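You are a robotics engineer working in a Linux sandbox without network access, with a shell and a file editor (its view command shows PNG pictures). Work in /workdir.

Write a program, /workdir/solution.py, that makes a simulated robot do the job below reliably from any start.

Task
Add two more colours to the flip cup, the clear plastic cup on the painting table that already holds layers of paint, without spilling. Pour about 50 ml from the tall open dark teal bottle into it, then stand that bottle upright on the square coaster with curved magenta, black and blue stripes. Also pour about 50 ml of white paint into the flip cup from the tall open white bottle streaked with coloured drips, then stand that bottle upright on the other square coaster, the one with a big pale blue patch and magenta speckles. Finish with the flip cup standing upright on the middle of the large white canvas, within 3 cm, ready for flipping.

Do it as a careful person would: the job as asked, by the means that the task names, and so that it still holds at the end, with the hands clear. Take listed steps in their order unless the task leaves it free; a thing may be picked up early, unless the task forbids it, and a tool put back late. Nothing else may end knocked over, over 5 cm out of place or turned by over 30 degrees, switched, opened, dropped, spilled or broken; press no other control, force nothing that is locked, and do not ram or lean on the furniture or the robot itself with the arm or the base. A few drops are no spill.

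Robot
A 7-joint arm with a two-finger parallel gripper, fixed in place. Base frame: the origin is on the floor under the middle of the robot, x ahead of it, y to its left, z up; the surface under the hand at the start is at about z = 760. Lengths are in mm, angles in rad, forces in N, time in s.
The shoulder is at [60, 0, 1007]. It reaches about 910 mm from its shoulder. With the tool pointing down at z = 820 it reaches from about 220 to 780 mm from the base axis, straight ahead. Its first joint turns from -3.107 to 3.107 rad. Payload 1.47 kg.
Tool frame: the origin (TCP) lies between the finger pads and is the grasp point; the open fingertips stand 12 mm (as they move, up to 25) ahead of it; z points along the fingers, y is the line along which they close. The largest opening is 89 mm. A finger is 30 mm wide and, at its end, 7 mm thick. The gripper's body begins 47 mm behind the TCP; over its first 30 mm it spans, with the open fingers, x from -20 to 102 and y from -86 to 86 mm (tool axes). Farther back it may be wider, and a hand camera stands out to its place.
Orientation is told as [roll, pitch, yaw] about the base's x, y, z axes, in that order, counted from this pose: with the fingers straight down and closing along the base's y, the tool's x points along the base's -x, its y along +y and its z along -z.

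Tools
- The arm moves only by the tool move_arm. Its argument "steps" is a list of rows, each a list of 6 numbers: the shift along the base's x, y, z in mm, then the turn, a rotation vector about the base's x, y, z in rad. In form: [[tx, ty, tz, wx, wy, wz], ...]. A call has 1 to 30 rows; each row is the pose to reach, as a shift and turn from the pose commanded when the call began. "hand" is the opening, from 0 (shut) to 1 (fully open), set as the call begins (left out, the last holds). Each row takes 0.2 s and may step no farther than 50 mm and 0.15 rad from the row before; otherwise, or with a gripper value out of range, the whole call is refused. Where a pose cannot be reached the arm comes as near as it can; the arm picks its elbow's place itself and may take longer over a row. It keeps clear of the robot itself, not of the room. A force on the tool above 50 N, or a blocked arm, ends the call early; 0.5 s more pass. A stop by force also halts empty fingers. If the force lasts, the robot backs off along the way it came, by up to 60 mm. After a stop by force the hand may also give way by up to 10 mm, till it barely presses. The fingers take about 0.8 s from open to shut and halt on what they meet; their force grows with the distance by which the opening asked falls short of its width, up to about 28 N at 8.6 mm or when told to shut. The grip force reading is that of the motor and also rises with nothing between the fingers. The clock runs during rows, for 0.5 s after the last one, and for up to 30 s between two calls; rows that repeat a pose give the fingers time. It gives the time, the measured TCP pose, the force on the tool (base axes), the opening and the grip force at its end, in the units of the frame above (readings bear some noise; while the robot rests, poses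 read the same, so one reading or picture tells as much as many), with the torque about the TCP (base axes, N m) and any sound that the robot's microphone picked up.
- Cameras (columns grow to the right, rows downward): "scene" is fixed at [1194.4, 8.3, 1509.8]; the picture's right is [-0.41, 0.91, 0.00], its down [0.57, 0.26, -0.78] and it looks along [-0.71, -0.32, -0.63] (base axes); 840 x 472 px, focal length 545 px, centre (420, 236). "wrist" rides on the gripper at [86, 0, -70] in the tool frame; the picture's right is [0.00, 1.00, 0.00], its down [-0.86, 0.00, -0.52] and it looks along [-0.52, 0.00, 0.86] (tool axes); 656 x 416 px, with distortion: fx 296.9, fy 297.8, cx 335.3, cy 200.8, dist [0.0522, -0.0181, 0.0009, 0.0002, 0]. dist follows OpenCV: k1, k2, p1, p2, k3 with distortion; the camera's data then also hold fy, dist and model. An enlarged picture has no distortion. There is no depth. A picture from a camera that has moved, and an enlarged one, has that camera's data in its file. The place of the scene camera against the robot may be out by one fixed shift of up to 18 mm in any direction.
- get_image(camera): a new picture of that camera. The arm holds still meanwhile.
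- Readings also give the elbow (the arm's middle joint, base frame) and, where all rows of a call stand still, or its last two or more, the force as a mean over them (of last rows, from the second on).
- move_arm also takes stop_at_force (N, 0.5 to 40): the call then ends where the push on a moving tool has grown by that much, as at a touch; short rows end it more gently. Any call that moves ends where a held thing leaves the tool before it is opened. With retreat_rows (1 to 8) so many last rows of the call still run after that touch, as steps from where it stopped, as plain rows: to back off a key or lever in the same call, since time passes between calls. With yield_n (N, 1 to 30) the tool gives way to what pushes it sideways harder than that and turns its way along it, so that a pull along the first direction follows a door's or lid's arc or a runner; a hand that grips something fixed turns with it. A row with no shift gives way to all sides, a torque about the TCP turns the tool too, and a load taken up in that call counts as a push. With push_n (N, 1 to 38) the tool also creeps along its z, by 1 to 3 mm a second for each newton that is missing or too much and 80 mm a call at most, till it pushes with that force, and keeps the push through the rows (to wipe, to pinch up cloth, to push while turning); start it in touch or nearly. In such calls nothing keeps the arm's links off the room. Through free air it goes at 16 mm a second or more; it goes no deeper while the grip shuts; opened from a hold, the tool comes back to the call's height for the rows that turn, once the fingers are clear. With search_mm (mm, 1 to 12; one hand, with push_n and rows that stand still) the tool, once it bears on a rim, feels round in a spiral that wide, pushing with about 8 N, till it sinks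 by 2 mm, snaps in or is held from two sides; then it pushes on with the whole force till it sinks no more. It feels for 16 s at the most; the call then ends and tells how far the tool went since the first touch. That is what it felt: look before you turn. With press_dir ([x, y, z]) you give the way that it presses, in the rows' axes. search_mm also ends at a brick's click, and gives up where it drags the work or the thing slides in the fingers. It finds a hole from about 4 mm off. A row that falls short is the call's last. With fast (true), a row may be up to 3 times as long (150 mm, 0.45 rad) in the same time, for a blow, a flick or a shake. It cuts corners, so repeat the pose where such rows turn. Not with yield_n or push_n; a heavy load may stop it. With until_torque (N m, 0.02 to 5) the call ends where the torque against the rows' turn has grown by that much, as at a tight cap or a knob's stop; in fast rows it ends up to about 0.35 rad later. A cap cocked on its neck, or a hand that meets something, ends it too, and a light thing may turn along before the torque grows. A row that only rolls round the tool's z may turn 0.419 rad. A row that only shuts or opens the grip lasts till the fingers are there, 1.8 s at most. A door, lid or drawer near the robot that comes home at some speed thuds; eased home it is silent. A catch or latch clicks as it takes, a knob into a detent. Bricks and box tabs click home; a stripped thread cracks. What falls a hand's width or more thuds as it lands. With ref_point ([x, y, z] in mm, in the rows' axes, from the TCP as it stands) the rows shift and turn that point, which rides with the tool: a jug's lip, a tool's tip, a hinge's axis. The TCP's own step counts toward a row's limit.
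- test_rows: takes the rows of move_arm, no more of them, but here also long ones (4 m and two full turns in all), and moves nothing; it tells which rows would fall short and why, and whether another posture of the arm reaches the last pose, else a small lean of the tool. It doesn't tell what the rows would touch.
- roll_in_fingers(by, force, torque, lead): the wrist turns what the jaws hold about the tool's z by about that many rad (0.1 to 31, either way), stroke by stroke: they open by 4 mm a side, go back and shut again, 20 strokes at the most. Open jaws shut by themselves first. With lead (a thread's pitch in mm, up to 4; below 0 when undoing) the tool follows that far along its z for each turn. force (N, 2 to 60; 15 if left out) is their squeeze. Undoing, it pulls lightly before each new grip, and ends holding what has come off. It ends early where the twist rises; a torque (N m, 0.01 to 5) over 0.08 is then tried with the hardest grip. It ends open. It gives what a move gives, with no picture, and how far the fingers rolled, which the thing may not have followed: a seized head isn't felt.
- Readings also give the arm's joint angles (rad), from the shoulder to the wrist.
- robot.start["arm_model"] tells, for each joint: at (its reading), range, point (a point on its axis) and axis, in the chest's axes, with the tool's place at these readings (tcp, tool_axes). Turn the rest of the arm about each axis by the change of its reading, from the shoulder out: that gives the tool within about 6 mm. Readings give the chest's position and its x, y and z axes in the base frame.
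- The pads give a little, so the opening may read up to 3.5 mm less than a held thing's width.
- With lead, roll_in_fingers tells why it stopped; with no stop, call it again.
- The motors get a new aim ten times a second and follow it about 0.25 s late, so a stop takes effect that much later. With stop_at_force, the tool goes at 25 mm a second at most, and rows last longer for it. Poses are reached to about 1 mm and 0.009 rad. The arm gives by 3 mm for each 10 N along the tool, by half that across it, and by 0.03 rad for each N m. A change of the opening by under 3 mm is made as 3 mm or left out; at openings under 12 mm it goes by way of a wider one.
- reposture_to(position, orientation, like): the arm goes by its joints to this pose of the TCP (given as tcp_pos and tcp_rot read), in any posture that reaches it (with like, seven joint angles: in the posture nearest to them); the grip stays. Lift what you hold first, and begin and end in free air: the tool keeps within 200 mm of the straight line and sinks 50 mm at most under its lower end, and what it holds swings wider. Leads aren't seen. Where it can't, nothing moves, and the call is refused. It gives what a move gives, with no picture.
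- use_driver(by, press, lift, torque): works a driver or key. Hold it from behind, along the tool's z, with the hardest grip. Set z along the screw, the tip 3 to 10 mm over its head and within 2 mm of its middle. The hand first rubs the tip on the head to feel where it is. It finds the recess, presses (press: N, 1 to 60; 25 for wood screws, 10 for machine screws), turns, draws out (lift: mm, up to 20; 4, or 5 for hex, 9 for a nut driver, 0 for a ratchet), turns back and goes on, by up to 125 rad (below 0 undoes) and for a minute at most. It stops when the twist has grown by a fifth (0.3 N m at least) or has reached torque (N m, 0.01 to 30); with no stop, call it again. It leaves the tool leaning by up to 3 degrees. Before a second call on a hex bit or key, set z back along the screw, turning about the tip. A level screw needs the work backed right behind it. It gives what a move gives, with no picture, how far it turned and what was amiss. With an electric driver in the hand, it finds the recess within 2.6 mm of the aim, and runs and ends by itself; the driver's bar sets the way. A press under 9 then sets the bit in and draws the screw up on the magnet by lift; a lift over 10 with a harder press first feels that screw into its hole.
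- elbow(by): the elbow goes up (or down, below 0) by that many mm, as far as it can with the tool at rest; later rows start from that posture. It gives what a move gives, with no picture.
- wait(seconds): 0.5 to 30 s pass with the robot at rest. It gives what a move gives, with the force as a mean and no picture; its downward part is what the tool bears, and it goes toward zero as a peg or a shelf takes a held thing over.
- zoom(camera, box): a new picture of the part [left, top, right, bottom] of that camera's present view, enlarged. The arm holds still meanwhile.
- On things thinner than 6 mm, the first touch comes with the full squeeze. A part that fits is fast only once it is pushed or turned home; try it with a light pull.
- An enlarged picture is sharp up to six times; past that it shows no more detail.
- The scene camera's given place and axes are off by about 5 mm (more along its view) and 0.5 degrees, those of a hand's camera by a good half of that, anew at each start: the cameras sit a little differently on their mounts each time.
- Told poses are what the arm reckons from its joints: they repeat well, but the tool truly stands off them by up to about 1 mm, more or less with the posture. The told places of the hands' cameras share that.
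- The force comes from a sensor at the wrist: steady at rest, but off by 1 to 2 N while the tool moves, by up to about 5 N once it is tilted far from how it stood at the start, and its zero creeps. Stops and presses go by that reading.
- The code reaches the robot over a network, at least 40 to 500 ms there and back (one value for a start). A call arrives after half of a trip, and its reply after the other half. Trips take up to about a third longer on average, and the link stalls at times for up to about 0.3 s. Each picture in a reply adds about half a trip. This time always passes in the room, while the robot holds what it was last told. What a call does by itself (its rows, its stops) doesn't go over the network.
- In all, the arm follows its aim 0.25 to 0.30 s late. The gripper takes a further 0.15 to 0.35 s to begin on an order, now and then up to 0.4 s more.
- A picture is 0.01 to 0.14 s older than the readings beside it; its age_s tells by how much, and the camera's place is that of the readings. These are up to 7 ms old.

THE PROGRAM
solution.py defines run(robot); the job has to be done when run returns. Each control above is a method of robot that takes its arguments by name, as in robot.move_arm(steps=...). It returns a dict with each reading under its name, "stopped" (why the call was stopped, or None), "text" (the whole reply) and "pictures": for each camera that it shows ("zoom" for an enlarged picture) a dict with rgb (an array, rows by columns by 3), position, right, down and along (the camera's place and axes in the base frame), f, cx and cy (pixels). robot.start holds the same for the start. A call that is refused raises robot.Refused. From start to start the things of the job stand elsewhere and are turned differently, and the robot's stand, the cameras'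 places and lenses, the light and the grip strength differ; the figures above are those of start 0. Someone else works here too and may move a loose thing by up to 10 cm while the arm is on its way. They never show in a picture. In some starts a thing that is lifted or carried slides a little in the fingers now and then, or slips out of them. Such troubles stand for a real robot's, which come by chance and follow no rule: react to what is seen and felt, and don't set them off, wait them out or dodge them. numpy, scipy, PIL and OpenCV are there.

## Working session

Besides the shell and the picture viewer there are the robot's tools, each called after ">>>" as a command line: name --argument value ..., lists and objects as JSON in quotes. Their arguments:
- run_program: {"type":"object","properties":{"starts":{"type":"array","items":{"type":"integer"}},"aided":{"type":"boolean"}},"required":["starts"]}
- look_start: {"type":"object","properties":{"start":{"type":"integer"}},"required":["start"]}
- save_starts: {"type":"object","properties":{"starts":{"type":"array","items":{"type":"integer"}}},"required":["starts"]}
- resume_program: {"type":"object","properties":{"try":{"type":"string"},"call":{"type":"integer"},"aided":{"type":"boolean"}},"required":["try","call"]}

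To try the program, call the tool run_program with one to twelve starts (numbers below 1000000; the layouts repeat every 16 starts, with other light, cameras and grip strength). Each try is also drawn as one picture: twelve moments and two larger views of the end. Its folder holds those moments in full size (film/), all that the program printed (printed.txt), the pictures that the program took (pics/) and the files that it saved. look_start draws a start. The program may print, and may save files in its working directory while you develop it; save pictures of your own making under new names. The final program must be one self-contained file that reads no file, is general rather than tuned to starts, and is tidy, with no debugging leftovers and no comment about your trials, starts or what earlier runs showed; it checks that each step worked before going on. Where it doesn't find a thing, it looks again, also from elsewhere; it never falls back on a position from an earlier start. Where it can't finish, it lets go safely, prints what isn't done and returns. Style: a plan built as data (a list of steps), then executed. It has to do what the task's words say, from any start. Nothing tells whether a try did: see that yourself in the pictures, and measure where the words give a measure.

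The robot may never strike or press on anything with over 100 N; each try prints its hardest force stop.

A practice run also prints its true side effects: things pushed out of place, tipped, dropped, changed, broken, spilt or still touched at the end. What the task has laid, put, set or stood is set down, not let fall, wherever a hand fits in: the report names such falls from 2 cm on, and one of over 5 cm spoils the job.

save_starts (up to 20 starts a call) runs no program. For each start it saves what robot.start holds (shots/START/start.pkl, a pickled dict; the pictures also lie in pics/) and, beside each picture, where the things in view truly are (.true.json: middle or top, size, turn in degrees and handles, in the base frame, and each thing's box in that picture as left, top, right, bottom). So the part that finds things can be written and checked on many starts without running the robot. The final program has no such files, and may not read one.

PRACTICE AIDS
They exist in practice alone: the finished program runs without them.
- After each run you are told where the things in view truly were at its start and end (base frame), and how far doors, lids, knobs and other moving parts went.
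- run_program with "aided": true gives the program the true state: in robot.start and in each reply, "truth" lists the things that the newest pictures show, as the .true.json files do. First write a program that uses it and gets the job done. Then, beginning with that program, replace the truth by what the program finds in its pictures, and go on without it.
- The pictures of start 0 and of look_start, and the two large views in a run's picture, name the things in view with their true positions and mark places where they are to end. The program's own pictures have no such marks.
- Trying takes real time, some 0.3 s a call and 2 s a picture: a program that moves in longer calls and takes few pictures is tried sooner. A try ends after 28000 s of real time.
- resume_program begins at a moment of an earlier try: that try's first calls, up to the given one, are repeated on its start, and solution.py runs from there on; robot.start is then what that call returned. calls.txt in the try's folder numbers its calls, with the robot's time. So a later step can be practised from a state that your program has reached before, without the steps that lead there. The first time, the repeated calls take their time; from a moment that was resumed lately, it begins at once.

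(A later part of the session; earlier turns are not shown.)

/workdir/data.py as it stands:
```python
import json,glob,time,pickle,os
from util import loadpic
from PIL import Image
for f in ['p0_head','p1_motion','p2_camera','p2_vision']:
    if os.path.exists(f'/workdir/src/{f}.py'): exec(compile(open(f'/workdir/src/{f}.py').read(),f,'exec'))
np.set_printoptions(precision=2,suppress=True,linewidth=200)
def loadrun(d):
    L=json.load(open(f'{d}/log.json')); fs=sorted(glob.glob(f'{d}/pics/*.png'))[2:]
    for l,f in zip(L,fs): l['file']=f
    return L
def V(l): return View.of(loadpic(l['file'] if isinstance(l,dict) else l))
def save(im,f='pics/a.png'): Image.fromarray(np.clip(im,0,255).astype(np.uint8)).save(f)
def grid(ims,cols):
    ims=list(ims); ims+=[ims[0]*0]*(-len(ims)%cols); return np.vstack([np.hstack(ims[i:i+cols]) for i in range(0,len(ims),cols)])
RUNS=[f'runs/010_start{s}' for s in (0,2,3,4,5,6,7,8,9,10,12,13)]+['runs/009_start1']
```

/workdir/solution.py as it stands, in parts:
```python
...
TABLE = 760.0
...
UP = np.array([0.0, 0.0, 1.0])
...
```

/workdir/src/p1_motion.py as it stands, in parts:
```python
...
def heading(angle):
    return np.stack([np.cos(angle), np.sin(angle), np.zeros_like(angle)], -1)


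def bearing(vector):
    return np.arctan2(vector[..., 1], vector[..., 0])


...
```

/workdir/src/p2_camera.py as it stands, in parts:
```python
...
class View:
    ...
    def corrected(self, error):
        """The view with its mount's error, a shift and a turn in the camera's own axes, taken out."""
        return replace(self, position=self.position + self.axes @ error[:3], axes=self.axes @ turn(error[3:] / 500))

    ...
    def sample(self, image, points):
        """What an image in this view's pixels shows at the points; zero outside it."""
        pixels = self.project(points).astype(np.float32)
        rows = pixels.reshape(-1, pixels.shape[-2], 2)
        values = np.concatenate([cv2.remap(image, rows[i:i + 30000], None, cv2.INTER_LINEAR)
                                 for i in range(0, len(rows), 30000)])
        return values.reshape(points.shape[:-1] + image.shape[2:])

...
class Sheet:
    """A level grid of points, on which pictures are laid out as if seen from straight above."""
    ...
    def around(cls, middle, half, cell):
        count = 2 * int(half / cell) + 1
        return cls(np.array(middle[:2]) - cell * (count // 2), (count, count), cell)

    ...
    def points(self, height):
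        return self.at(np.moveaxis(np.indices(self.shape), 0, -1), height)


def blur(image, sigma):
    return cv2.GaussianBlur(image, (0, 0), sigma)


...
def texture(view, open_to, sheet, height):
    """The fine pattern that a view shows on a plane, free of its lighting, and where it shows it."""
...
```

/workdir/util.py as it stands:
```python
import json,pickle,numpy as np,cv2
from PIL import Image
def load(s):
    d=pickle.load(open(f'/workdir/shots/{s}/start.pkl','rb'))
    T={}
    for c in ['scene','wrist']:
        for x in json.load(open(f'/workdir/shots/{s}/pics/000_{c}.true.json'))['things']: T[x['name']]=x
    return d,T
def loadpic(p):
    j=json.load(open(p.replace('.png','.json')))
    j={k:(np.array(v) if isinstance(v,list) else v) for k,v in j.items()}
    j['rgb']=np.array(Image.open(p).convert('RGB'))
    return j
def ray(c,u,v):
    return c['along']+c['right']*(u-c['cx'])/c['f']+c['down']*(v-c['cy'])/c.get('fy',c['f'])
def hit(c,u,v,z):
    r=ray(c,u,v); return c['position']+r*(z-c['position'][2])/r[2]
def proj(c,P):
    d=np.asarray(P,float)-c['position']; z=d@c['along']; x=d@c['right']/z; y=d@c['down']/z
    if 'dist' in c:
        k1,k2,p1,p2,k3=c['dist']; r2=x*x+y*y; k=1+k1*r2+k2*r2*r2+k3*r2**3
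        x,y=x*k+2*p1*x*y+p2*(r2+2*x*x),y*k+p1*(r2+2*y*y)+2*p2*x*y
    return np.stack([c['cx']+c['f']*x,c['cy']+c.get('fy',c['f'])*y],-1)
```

View /workdir/pics/a.png

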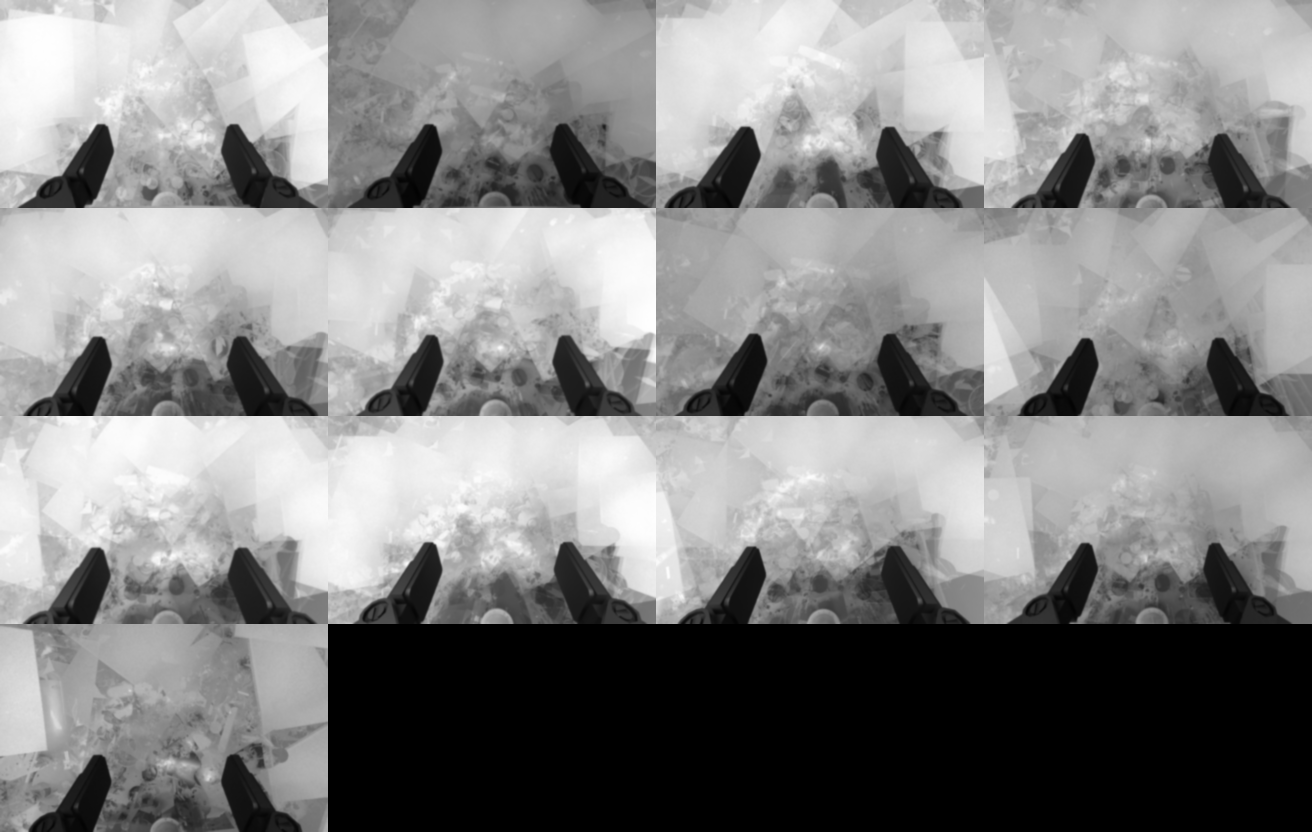

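```bash
cd /workdir; cat >> data.py <<'E'
def survey(d):
    L=loadrun(d); e,s,op=pickle.load(open(f'{d}/cal.pkl','rb')); vs=[V(l).corrected(e) for l in L if l['tag']=='survey']; sc=V(f'{d}/pics/000_scene.png').corrected(s)
    T={}
    for l in L:
        if l['tag']=='survey':
            for k,t in l['truth'].items(): T.setdefault(k,np.array(t.get('centre',t.get('top')),float))
    return vs+[sc],[op]*len(vs)+[np.ones(sc.rgb.shape[:2],np.float32)],T,L
E
cat > t2.py <<'E'
exec(open('data.py').read())
import sys
ims=[]
for d in [RUNS[int(a)] for a in sys.argv[1:]]:
    vs,ms,T,L=survey(d); mid=vs[-1].hit(np.array([0,0,1.]),TABLE); sh=Sheet.around(mid,750,2.5); t0=time.time()
    lay=[texture(v,m,sh,TABLE) for v,m in zip(vs,ms)]; P=sh.points(TABLE)
    w=4.0; en=[blur(p*p,w) for p,_ in lay]; votes=np.zeros((len(vs),)+sh.shape,np.uint8)
    for a,b in itertools.combinations(range(len(vs)),2):
        if np.linalg.norm(vs[a].position-vs[b].position)<120: continue
        n=blur(lay[a][0]*lay[b][0],w)/np.sqrt((en[a]+1e-4)*(en[b]+1e-4)); ok=(n>0.8)&lay[a][1]&lay[b][1]; votes[a]+=ok; votes[b]+=ok
    flat=votes>=2; print(time.time()-t0)
    col=np.array([v.sample(v.rgb,P) for v in vs]); mos=(col*flat[...,None]).sum(0)/(flat.sum(0)[...,None]+1e-3)
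    ims+=[mos,np.repeat(flat.sum(0)[...,None]*25.,3,2),col[3]*(0.5+0.5*flat[3][...,None])]
save(grid(ims,3))
E
python3 t2.py 0 1 10
```

```text
4.6386942863464355
3.0880534648895264
3.0608067512512207
```

View /workdir/pics/a.png

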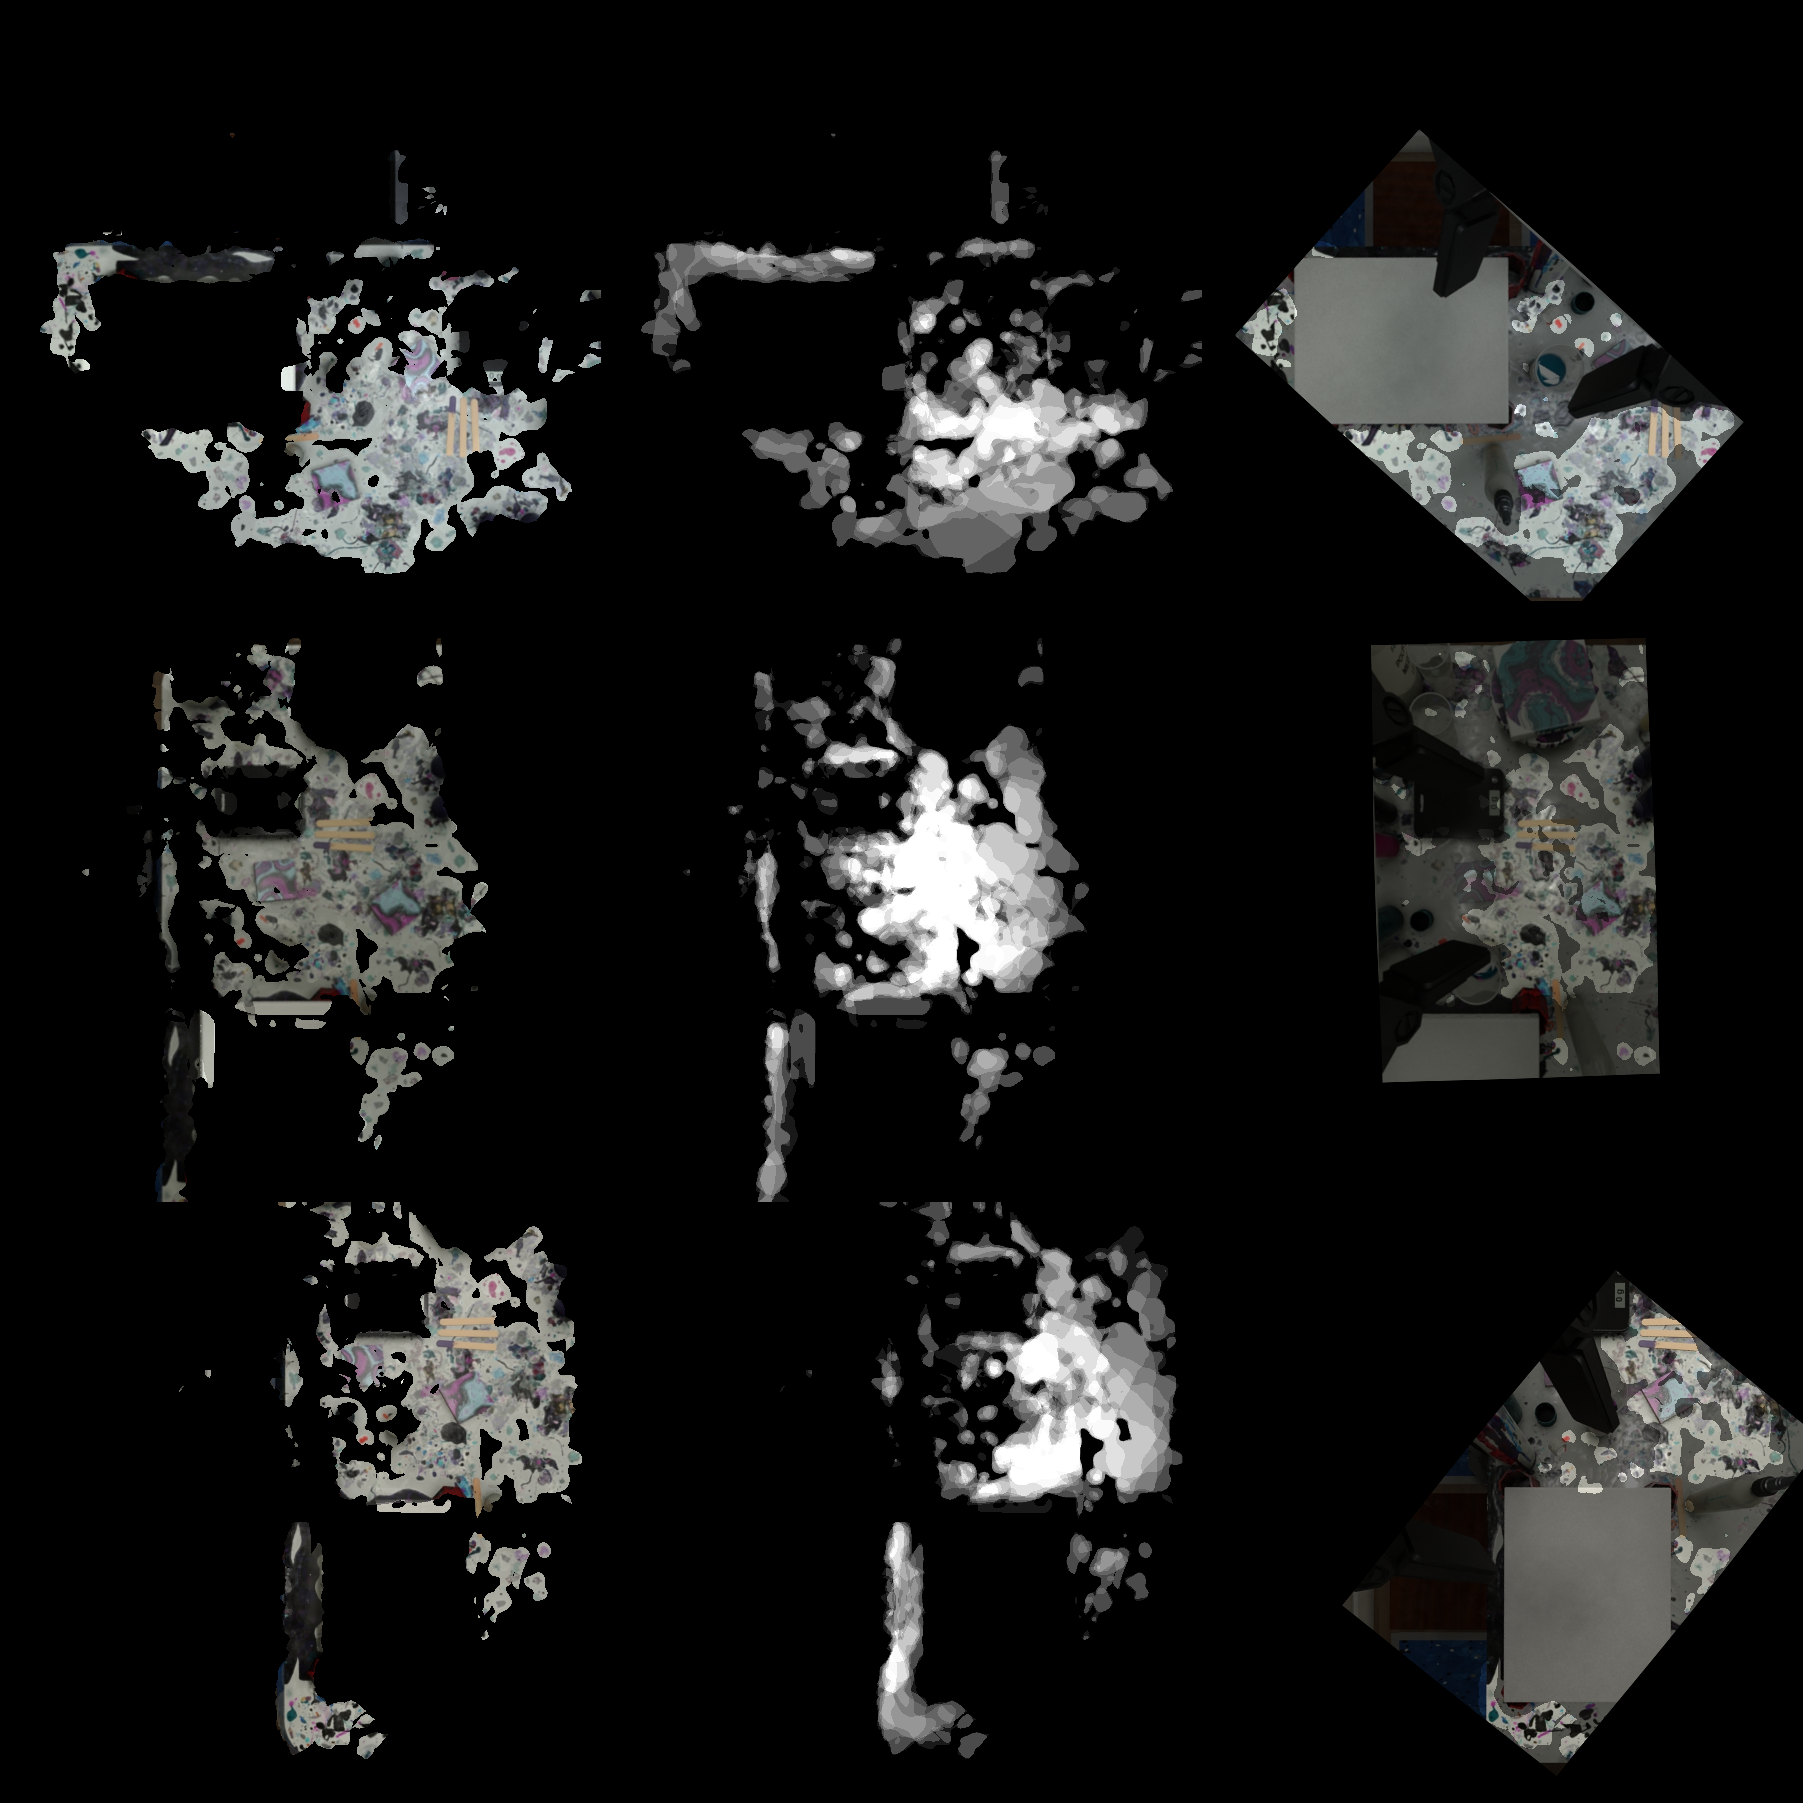

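```bash
cd /workdir; cat > t2.py <<'E'
exec(open('data.py').read())
import sys
def bare_table(views,masks,sheet):
    P=sheet.points(TABLE); lay=[texture(v,m,sheet,TABLE) for v,m in zip(views,masks)]; w=7.5/sheet.cell
    en=[blur(p*p,w) for p,_ in lay]; votes=np.zeros((len(views),)+sheet.shape,np.uint8); tone=[]; plain=[]
    for v,(p,seen),e in zip(views,lay,en):
        c=np.log(blur(v.sample(v.rgb,P),5/sheet.cell)+12); busy=seen&(e>2e-3)
        base=np.percentile(c[busy],75,axis=0); c=c-base; tone.append(c); plain.append((c.min(2)>-0.35)&(np.ptp(c,axis=2)<0.12))
    for a,b in itertools.combinations(range(len(views)),2):
        both=lay[a][1]&lay[b][1]
        if np.linalg.norm(views[a].position-views[b].position)<120 or not both.any(): continue
        miss=blur((lay[a][0]-lay[b][0])**2,w); ok=both&(miss<0.27*(en[a]+en[b])+np.where(plain[a]&plain[b],EPS,-1e-4)); votes[a]+=ok; votes[b]+=ok
    return votes>=2,np.array([s for _,s in lay])
def carve(views,bare,seen,sheet,grid_):
    H=np.zeros(grid_.shape); P=grid_.points(TABLE); done=np.zeros(grid_.shape,bool)
    for h in np.arange(10,271,10.):
        n=np.zeros(grid_.shape); m=np.zeros(grid_.shape)
        for v,b,s in zip(views,bare,seen):
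            g=v.position+(P+h*UP-v.position)*(v.position[2]-TABLE)/(v.position[2]-TABLE-h); c=((g[...,1::-1]-sheet.corner[::-1])/sheet.cell).astype(np.float32)
            n+=cv2.remap(b.astype(np.uint8),c,None,cv2.INTER_NEAREST); m+=cv2.remap(s.astype(np.uint8),c,None,cv2.INTER_NEAREST)
        occ=(n<2)|(n<0.25*m); done|=~occ; H[~done]=h
    return H
ims=[]; EPS=3e-4
for d in [RUNS[int(a)] for a in sys.argv[1:]]:
    vs,ms,T,L=survey(d); mid=vs[-1].hit(np.array([0,0,1.]),TABLE); sh=Sheet.around(mid,750,2.5); t0=time.time(); P=sh.points(TABLE)
    flat,seen=bare_table(vs,ms,sh); H=carve(vs,flat,seen,sh,Sheet.around(mid,750,7.5)); print(time.time()-t0)
    col=np.array([v.sample(v.rgb,P) for v in vs]); mos=(col*flat[...,None]).sum(0)/(flat.sum(0)[...,None]+1e-3)
    hm=cv2.applyColorMap(cv2.resize((H*255/270).astype(np.uint8),sh.shape,interpolation=cv2.INTER_NEAREST),cv2.COLORMAP_TURBO)[...,::-1]
    ims+=[mos,hm,col[3]*(0.5+0.5*flat[3][...,None])]
save(grid(ims,3))
E
python3 t2.py 0 1 10
```

```text
7.628252029418945
7.178915500640869
8.74059271812439
```

View /workdir/pics/a.png

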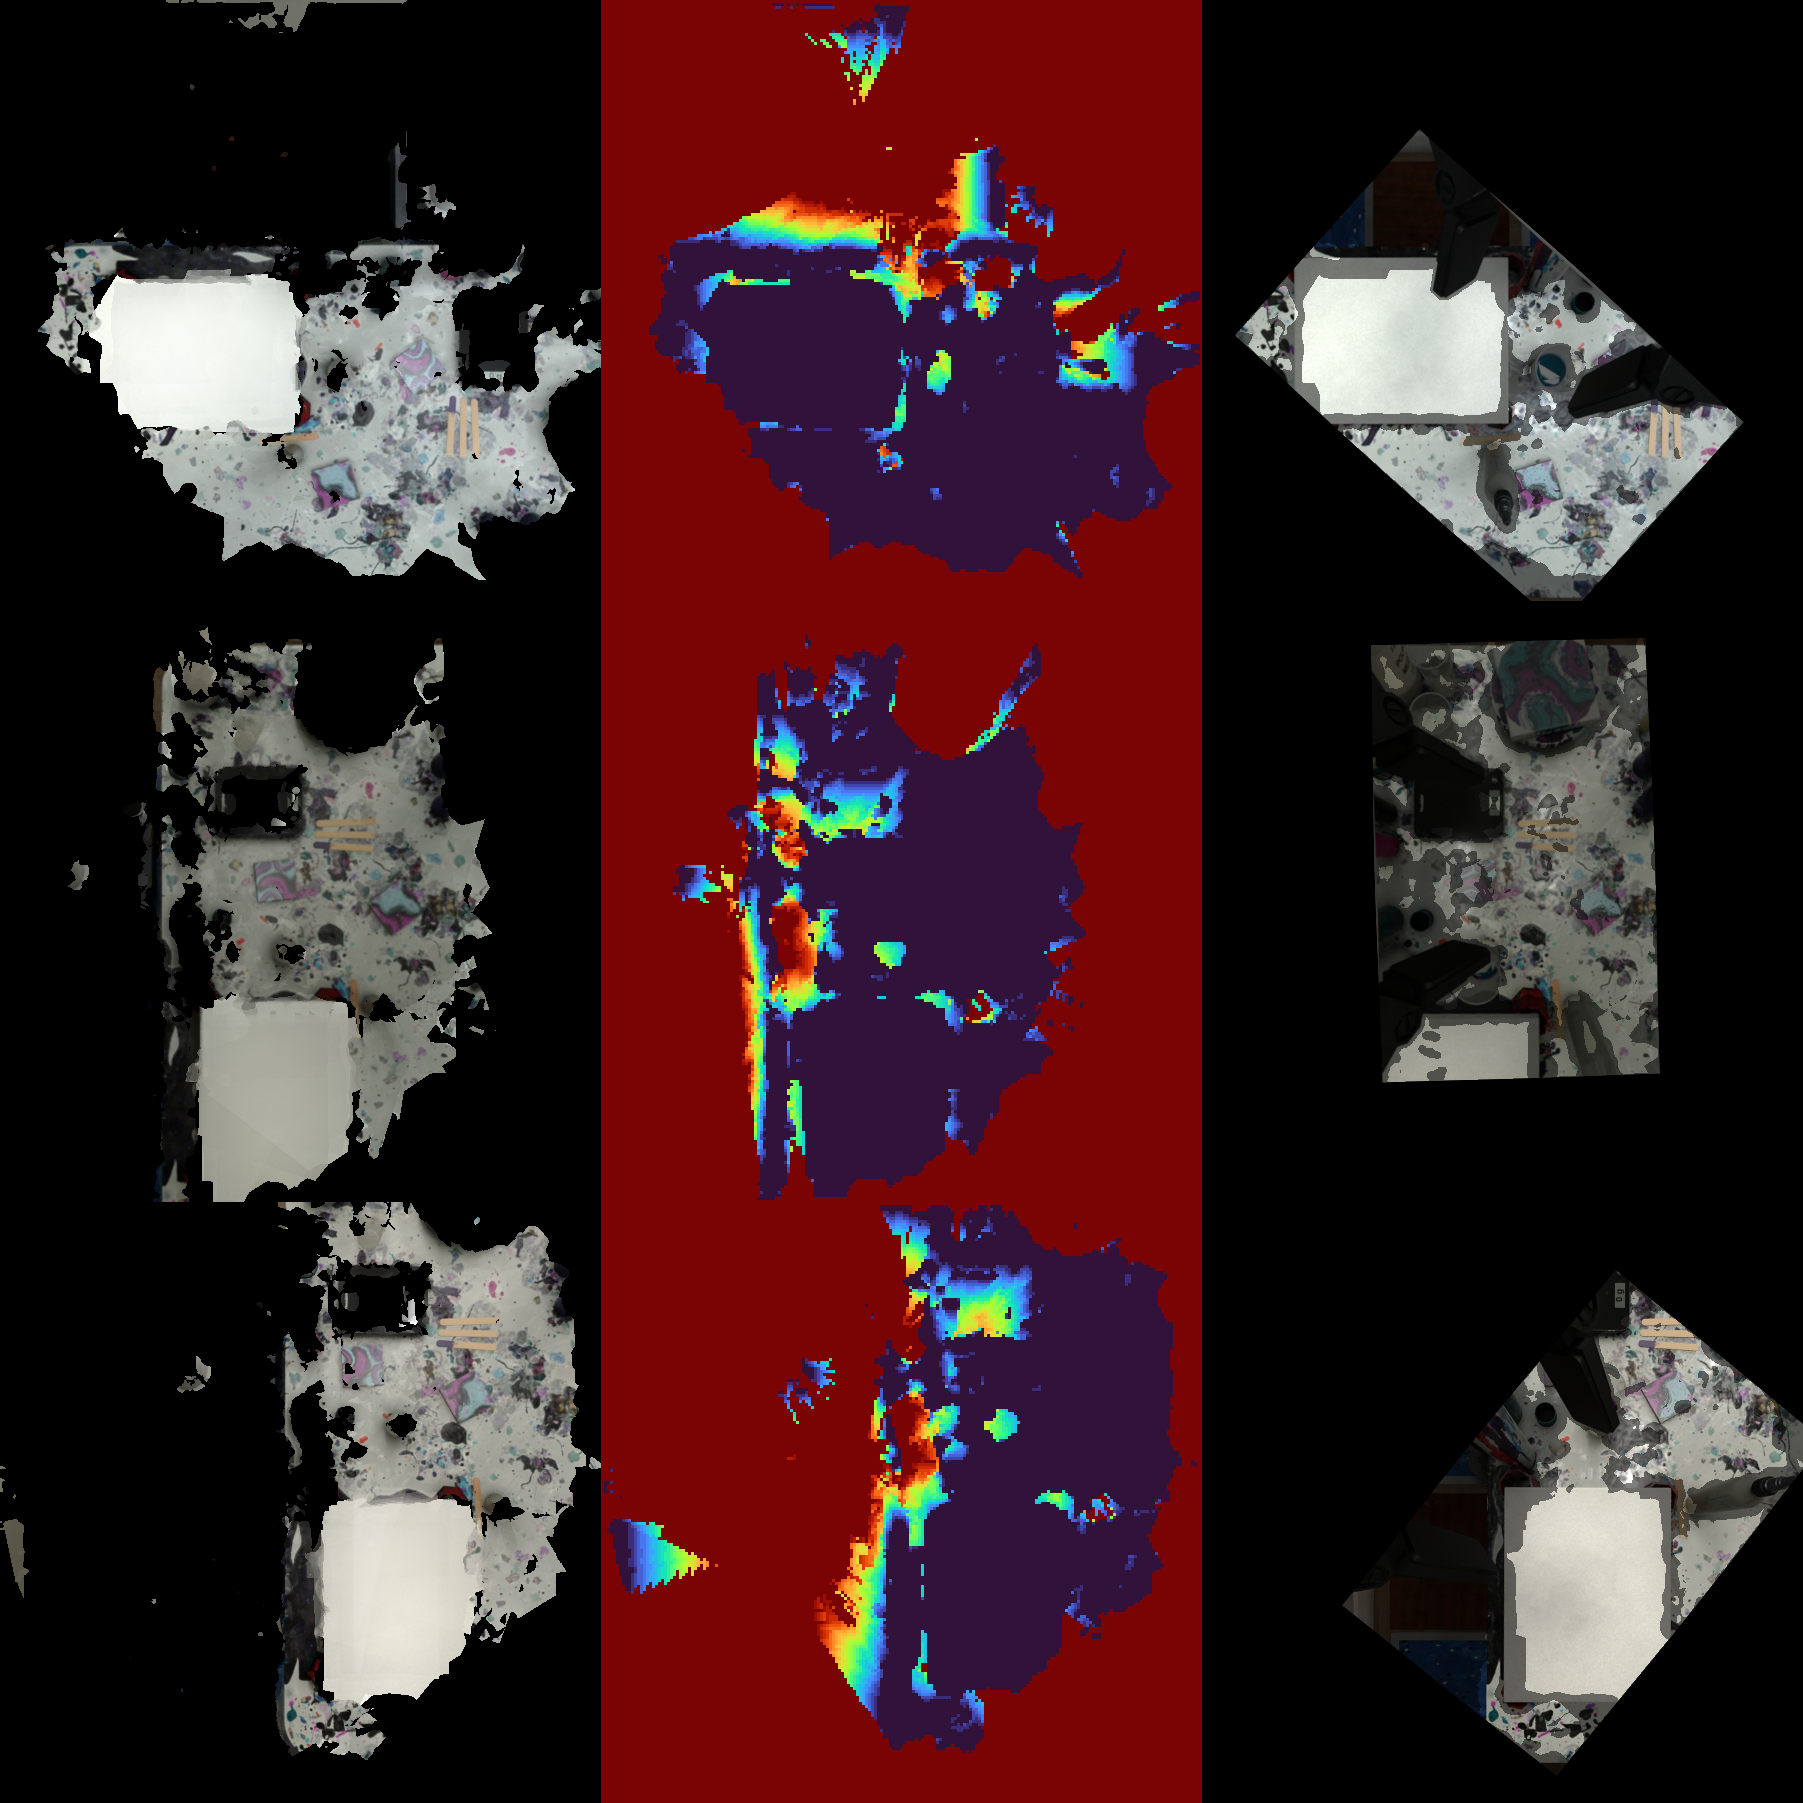

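```bash
cd /workdir; cat > t3.py <<'E'
exec(open('data.py').read())
import sys
def stereo(a,b,mask):
    base=b.position-a.position; B=np.hypot(*base[:2]); ex=heading(bearing(base)); ey=np.cross(UP,ex); cell=2.0; H=a.position[2]-TABLE
    mid=(a.hit(np.array([0,0,1.]),TABLE)+b.hit(np.array([0,0,1.]),TABLE))/2
    v,u=np.mgrid[-330:330,-440:440]*cell; P=mid+u[...,None]*ex+v[...,None]*ey
    ims=[np.clip(70*np.log(x.sample(x.rgb,P)+10)-160,0,255).astype(np.uint8) for x in (a,b)]; seen=[x.sample(mask,P)>0.99 for x in (a,b)]
    lo=-int(B*0.62/cell); n=(int(B*310/(H-310)/cell)-lo+15)//16*16
    d=cv2.StereoSGBM_create(lo,n,5,P1=8*75,P2=40*75,disp12MaxDiff=1,uniquenessRatio=10,speckleWindowSize=60,speckleRange=1,mode=cv2.STEREO_SGBM_MODE_HH4).compute(*ims)/16
    r,c=np.indices(d.shape); ok=(d>=lo)&seen[0]&seen[1][r,np.clip(c-d.round().astype(int),0,d.shape[1]-1)]
    s=B/np.maximum(B+d*cell,1); X=a.position+(P-a.position)*s[...,None]
    return X,ok,ims[0]
if __name__=='__main__':
  ims=[]
  for d in [RUNS[int(a)] for a in sys.argv[1:]]:
    vs,ms,T,L=survey(d); t0=time.time()
    for a,b in list(zip(vs[:-2],vs[1:-1])):
        if abs(a.position[2]-b.position[2])<4 and np.linalg.norm(a.position-b.position)<160:
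            X,ok,im=stereo(a,b,ms[0]); hm=cv2.applyColorMap(np.clip((X[...,2]-TABLE+30)*255/300,0,255).astype(np.uint8),cv2.COLORMAP_TURBO)[...,::-1]
            ims.append(cv2.resize(np.where(ok[...,None],0.6*hm+0.4*im[...,None],0.5*im[...,None]),(586,440)))
    print(time.time()-t0)
  save(grid(ims,3))
E
python3 t3.py 9
```

```text
Traceback (most recent call last):
  File "/workdir/t3.py", line 20, in <module>
    ims.append(cv2.resize(np.where(ok[...,None],0.6*hm+0.4*im[...,None],0.5*im[...,None]),(586,440)))
                                                ~~~~~~^~~~~~~~~~~~~~~~~
ValueError: operands could not be broadcast together with shapes (660,880,3) (660,880,3,1) 
```

View /workdir/pics/a.png

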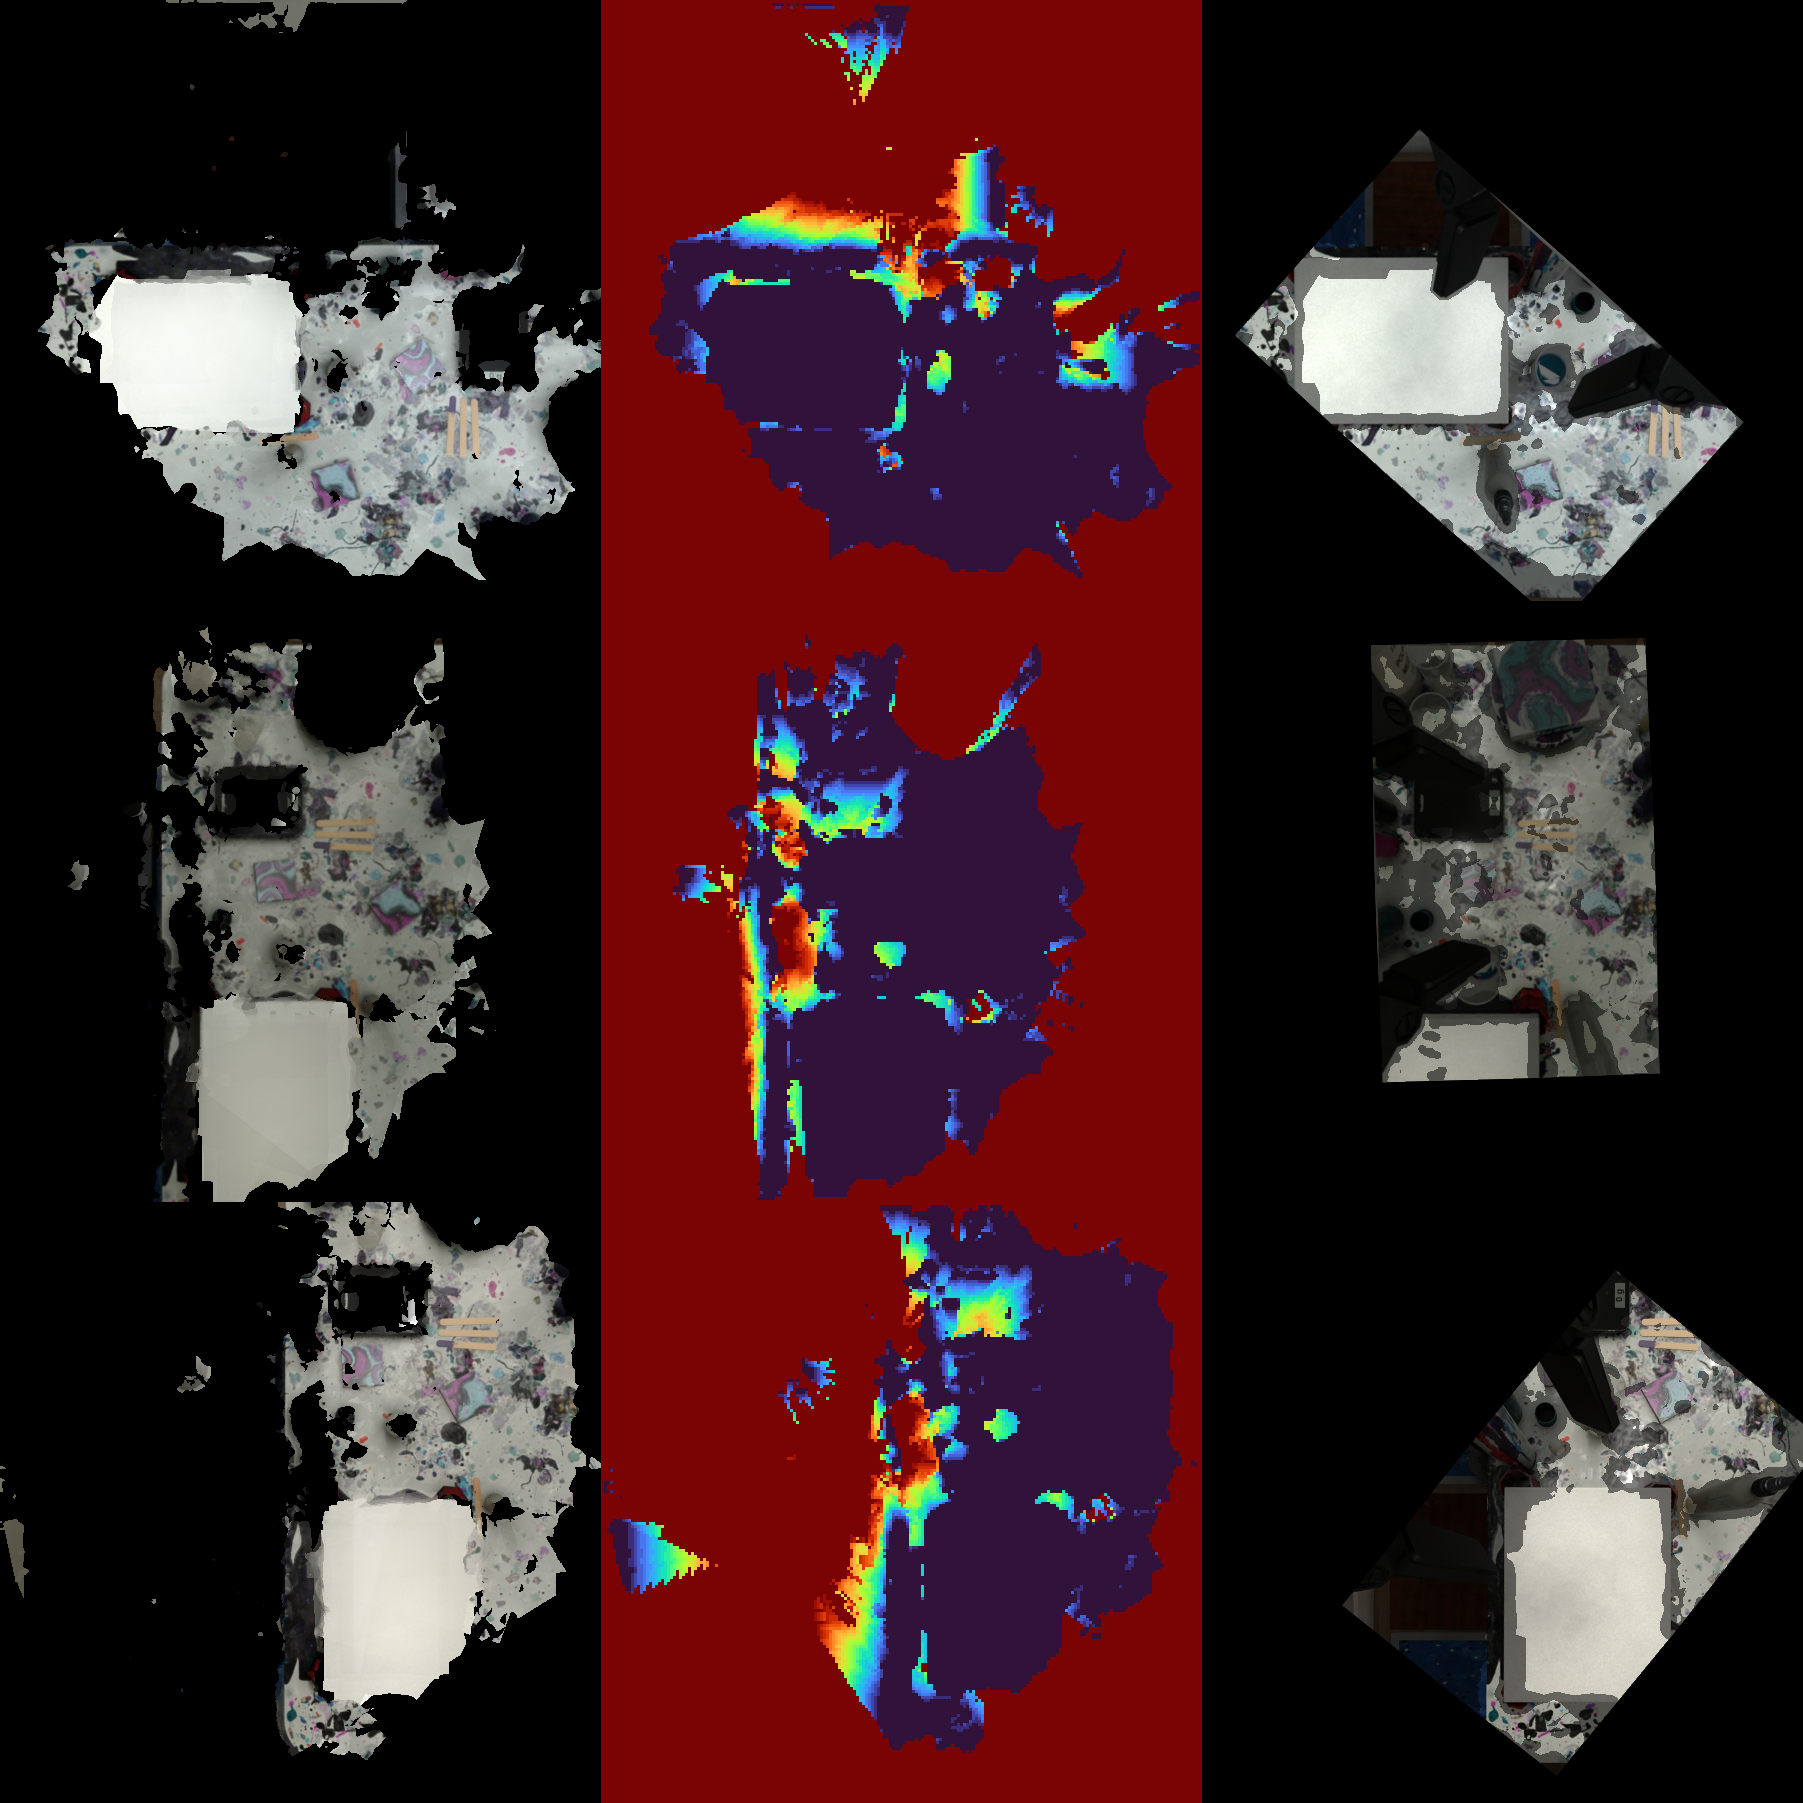

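```bash
cd /workdir; sed -i 's/0.4\*im\[...,None\],0.5\*im\[...,None\]/0.4*im,0.5*im/; s/(586,440)/(440,330)/; s/save(grid(ims,3))/save(grid(ims,4))/' t3.py; python3 t3.py 9
```

```text
12.912299633026123
```

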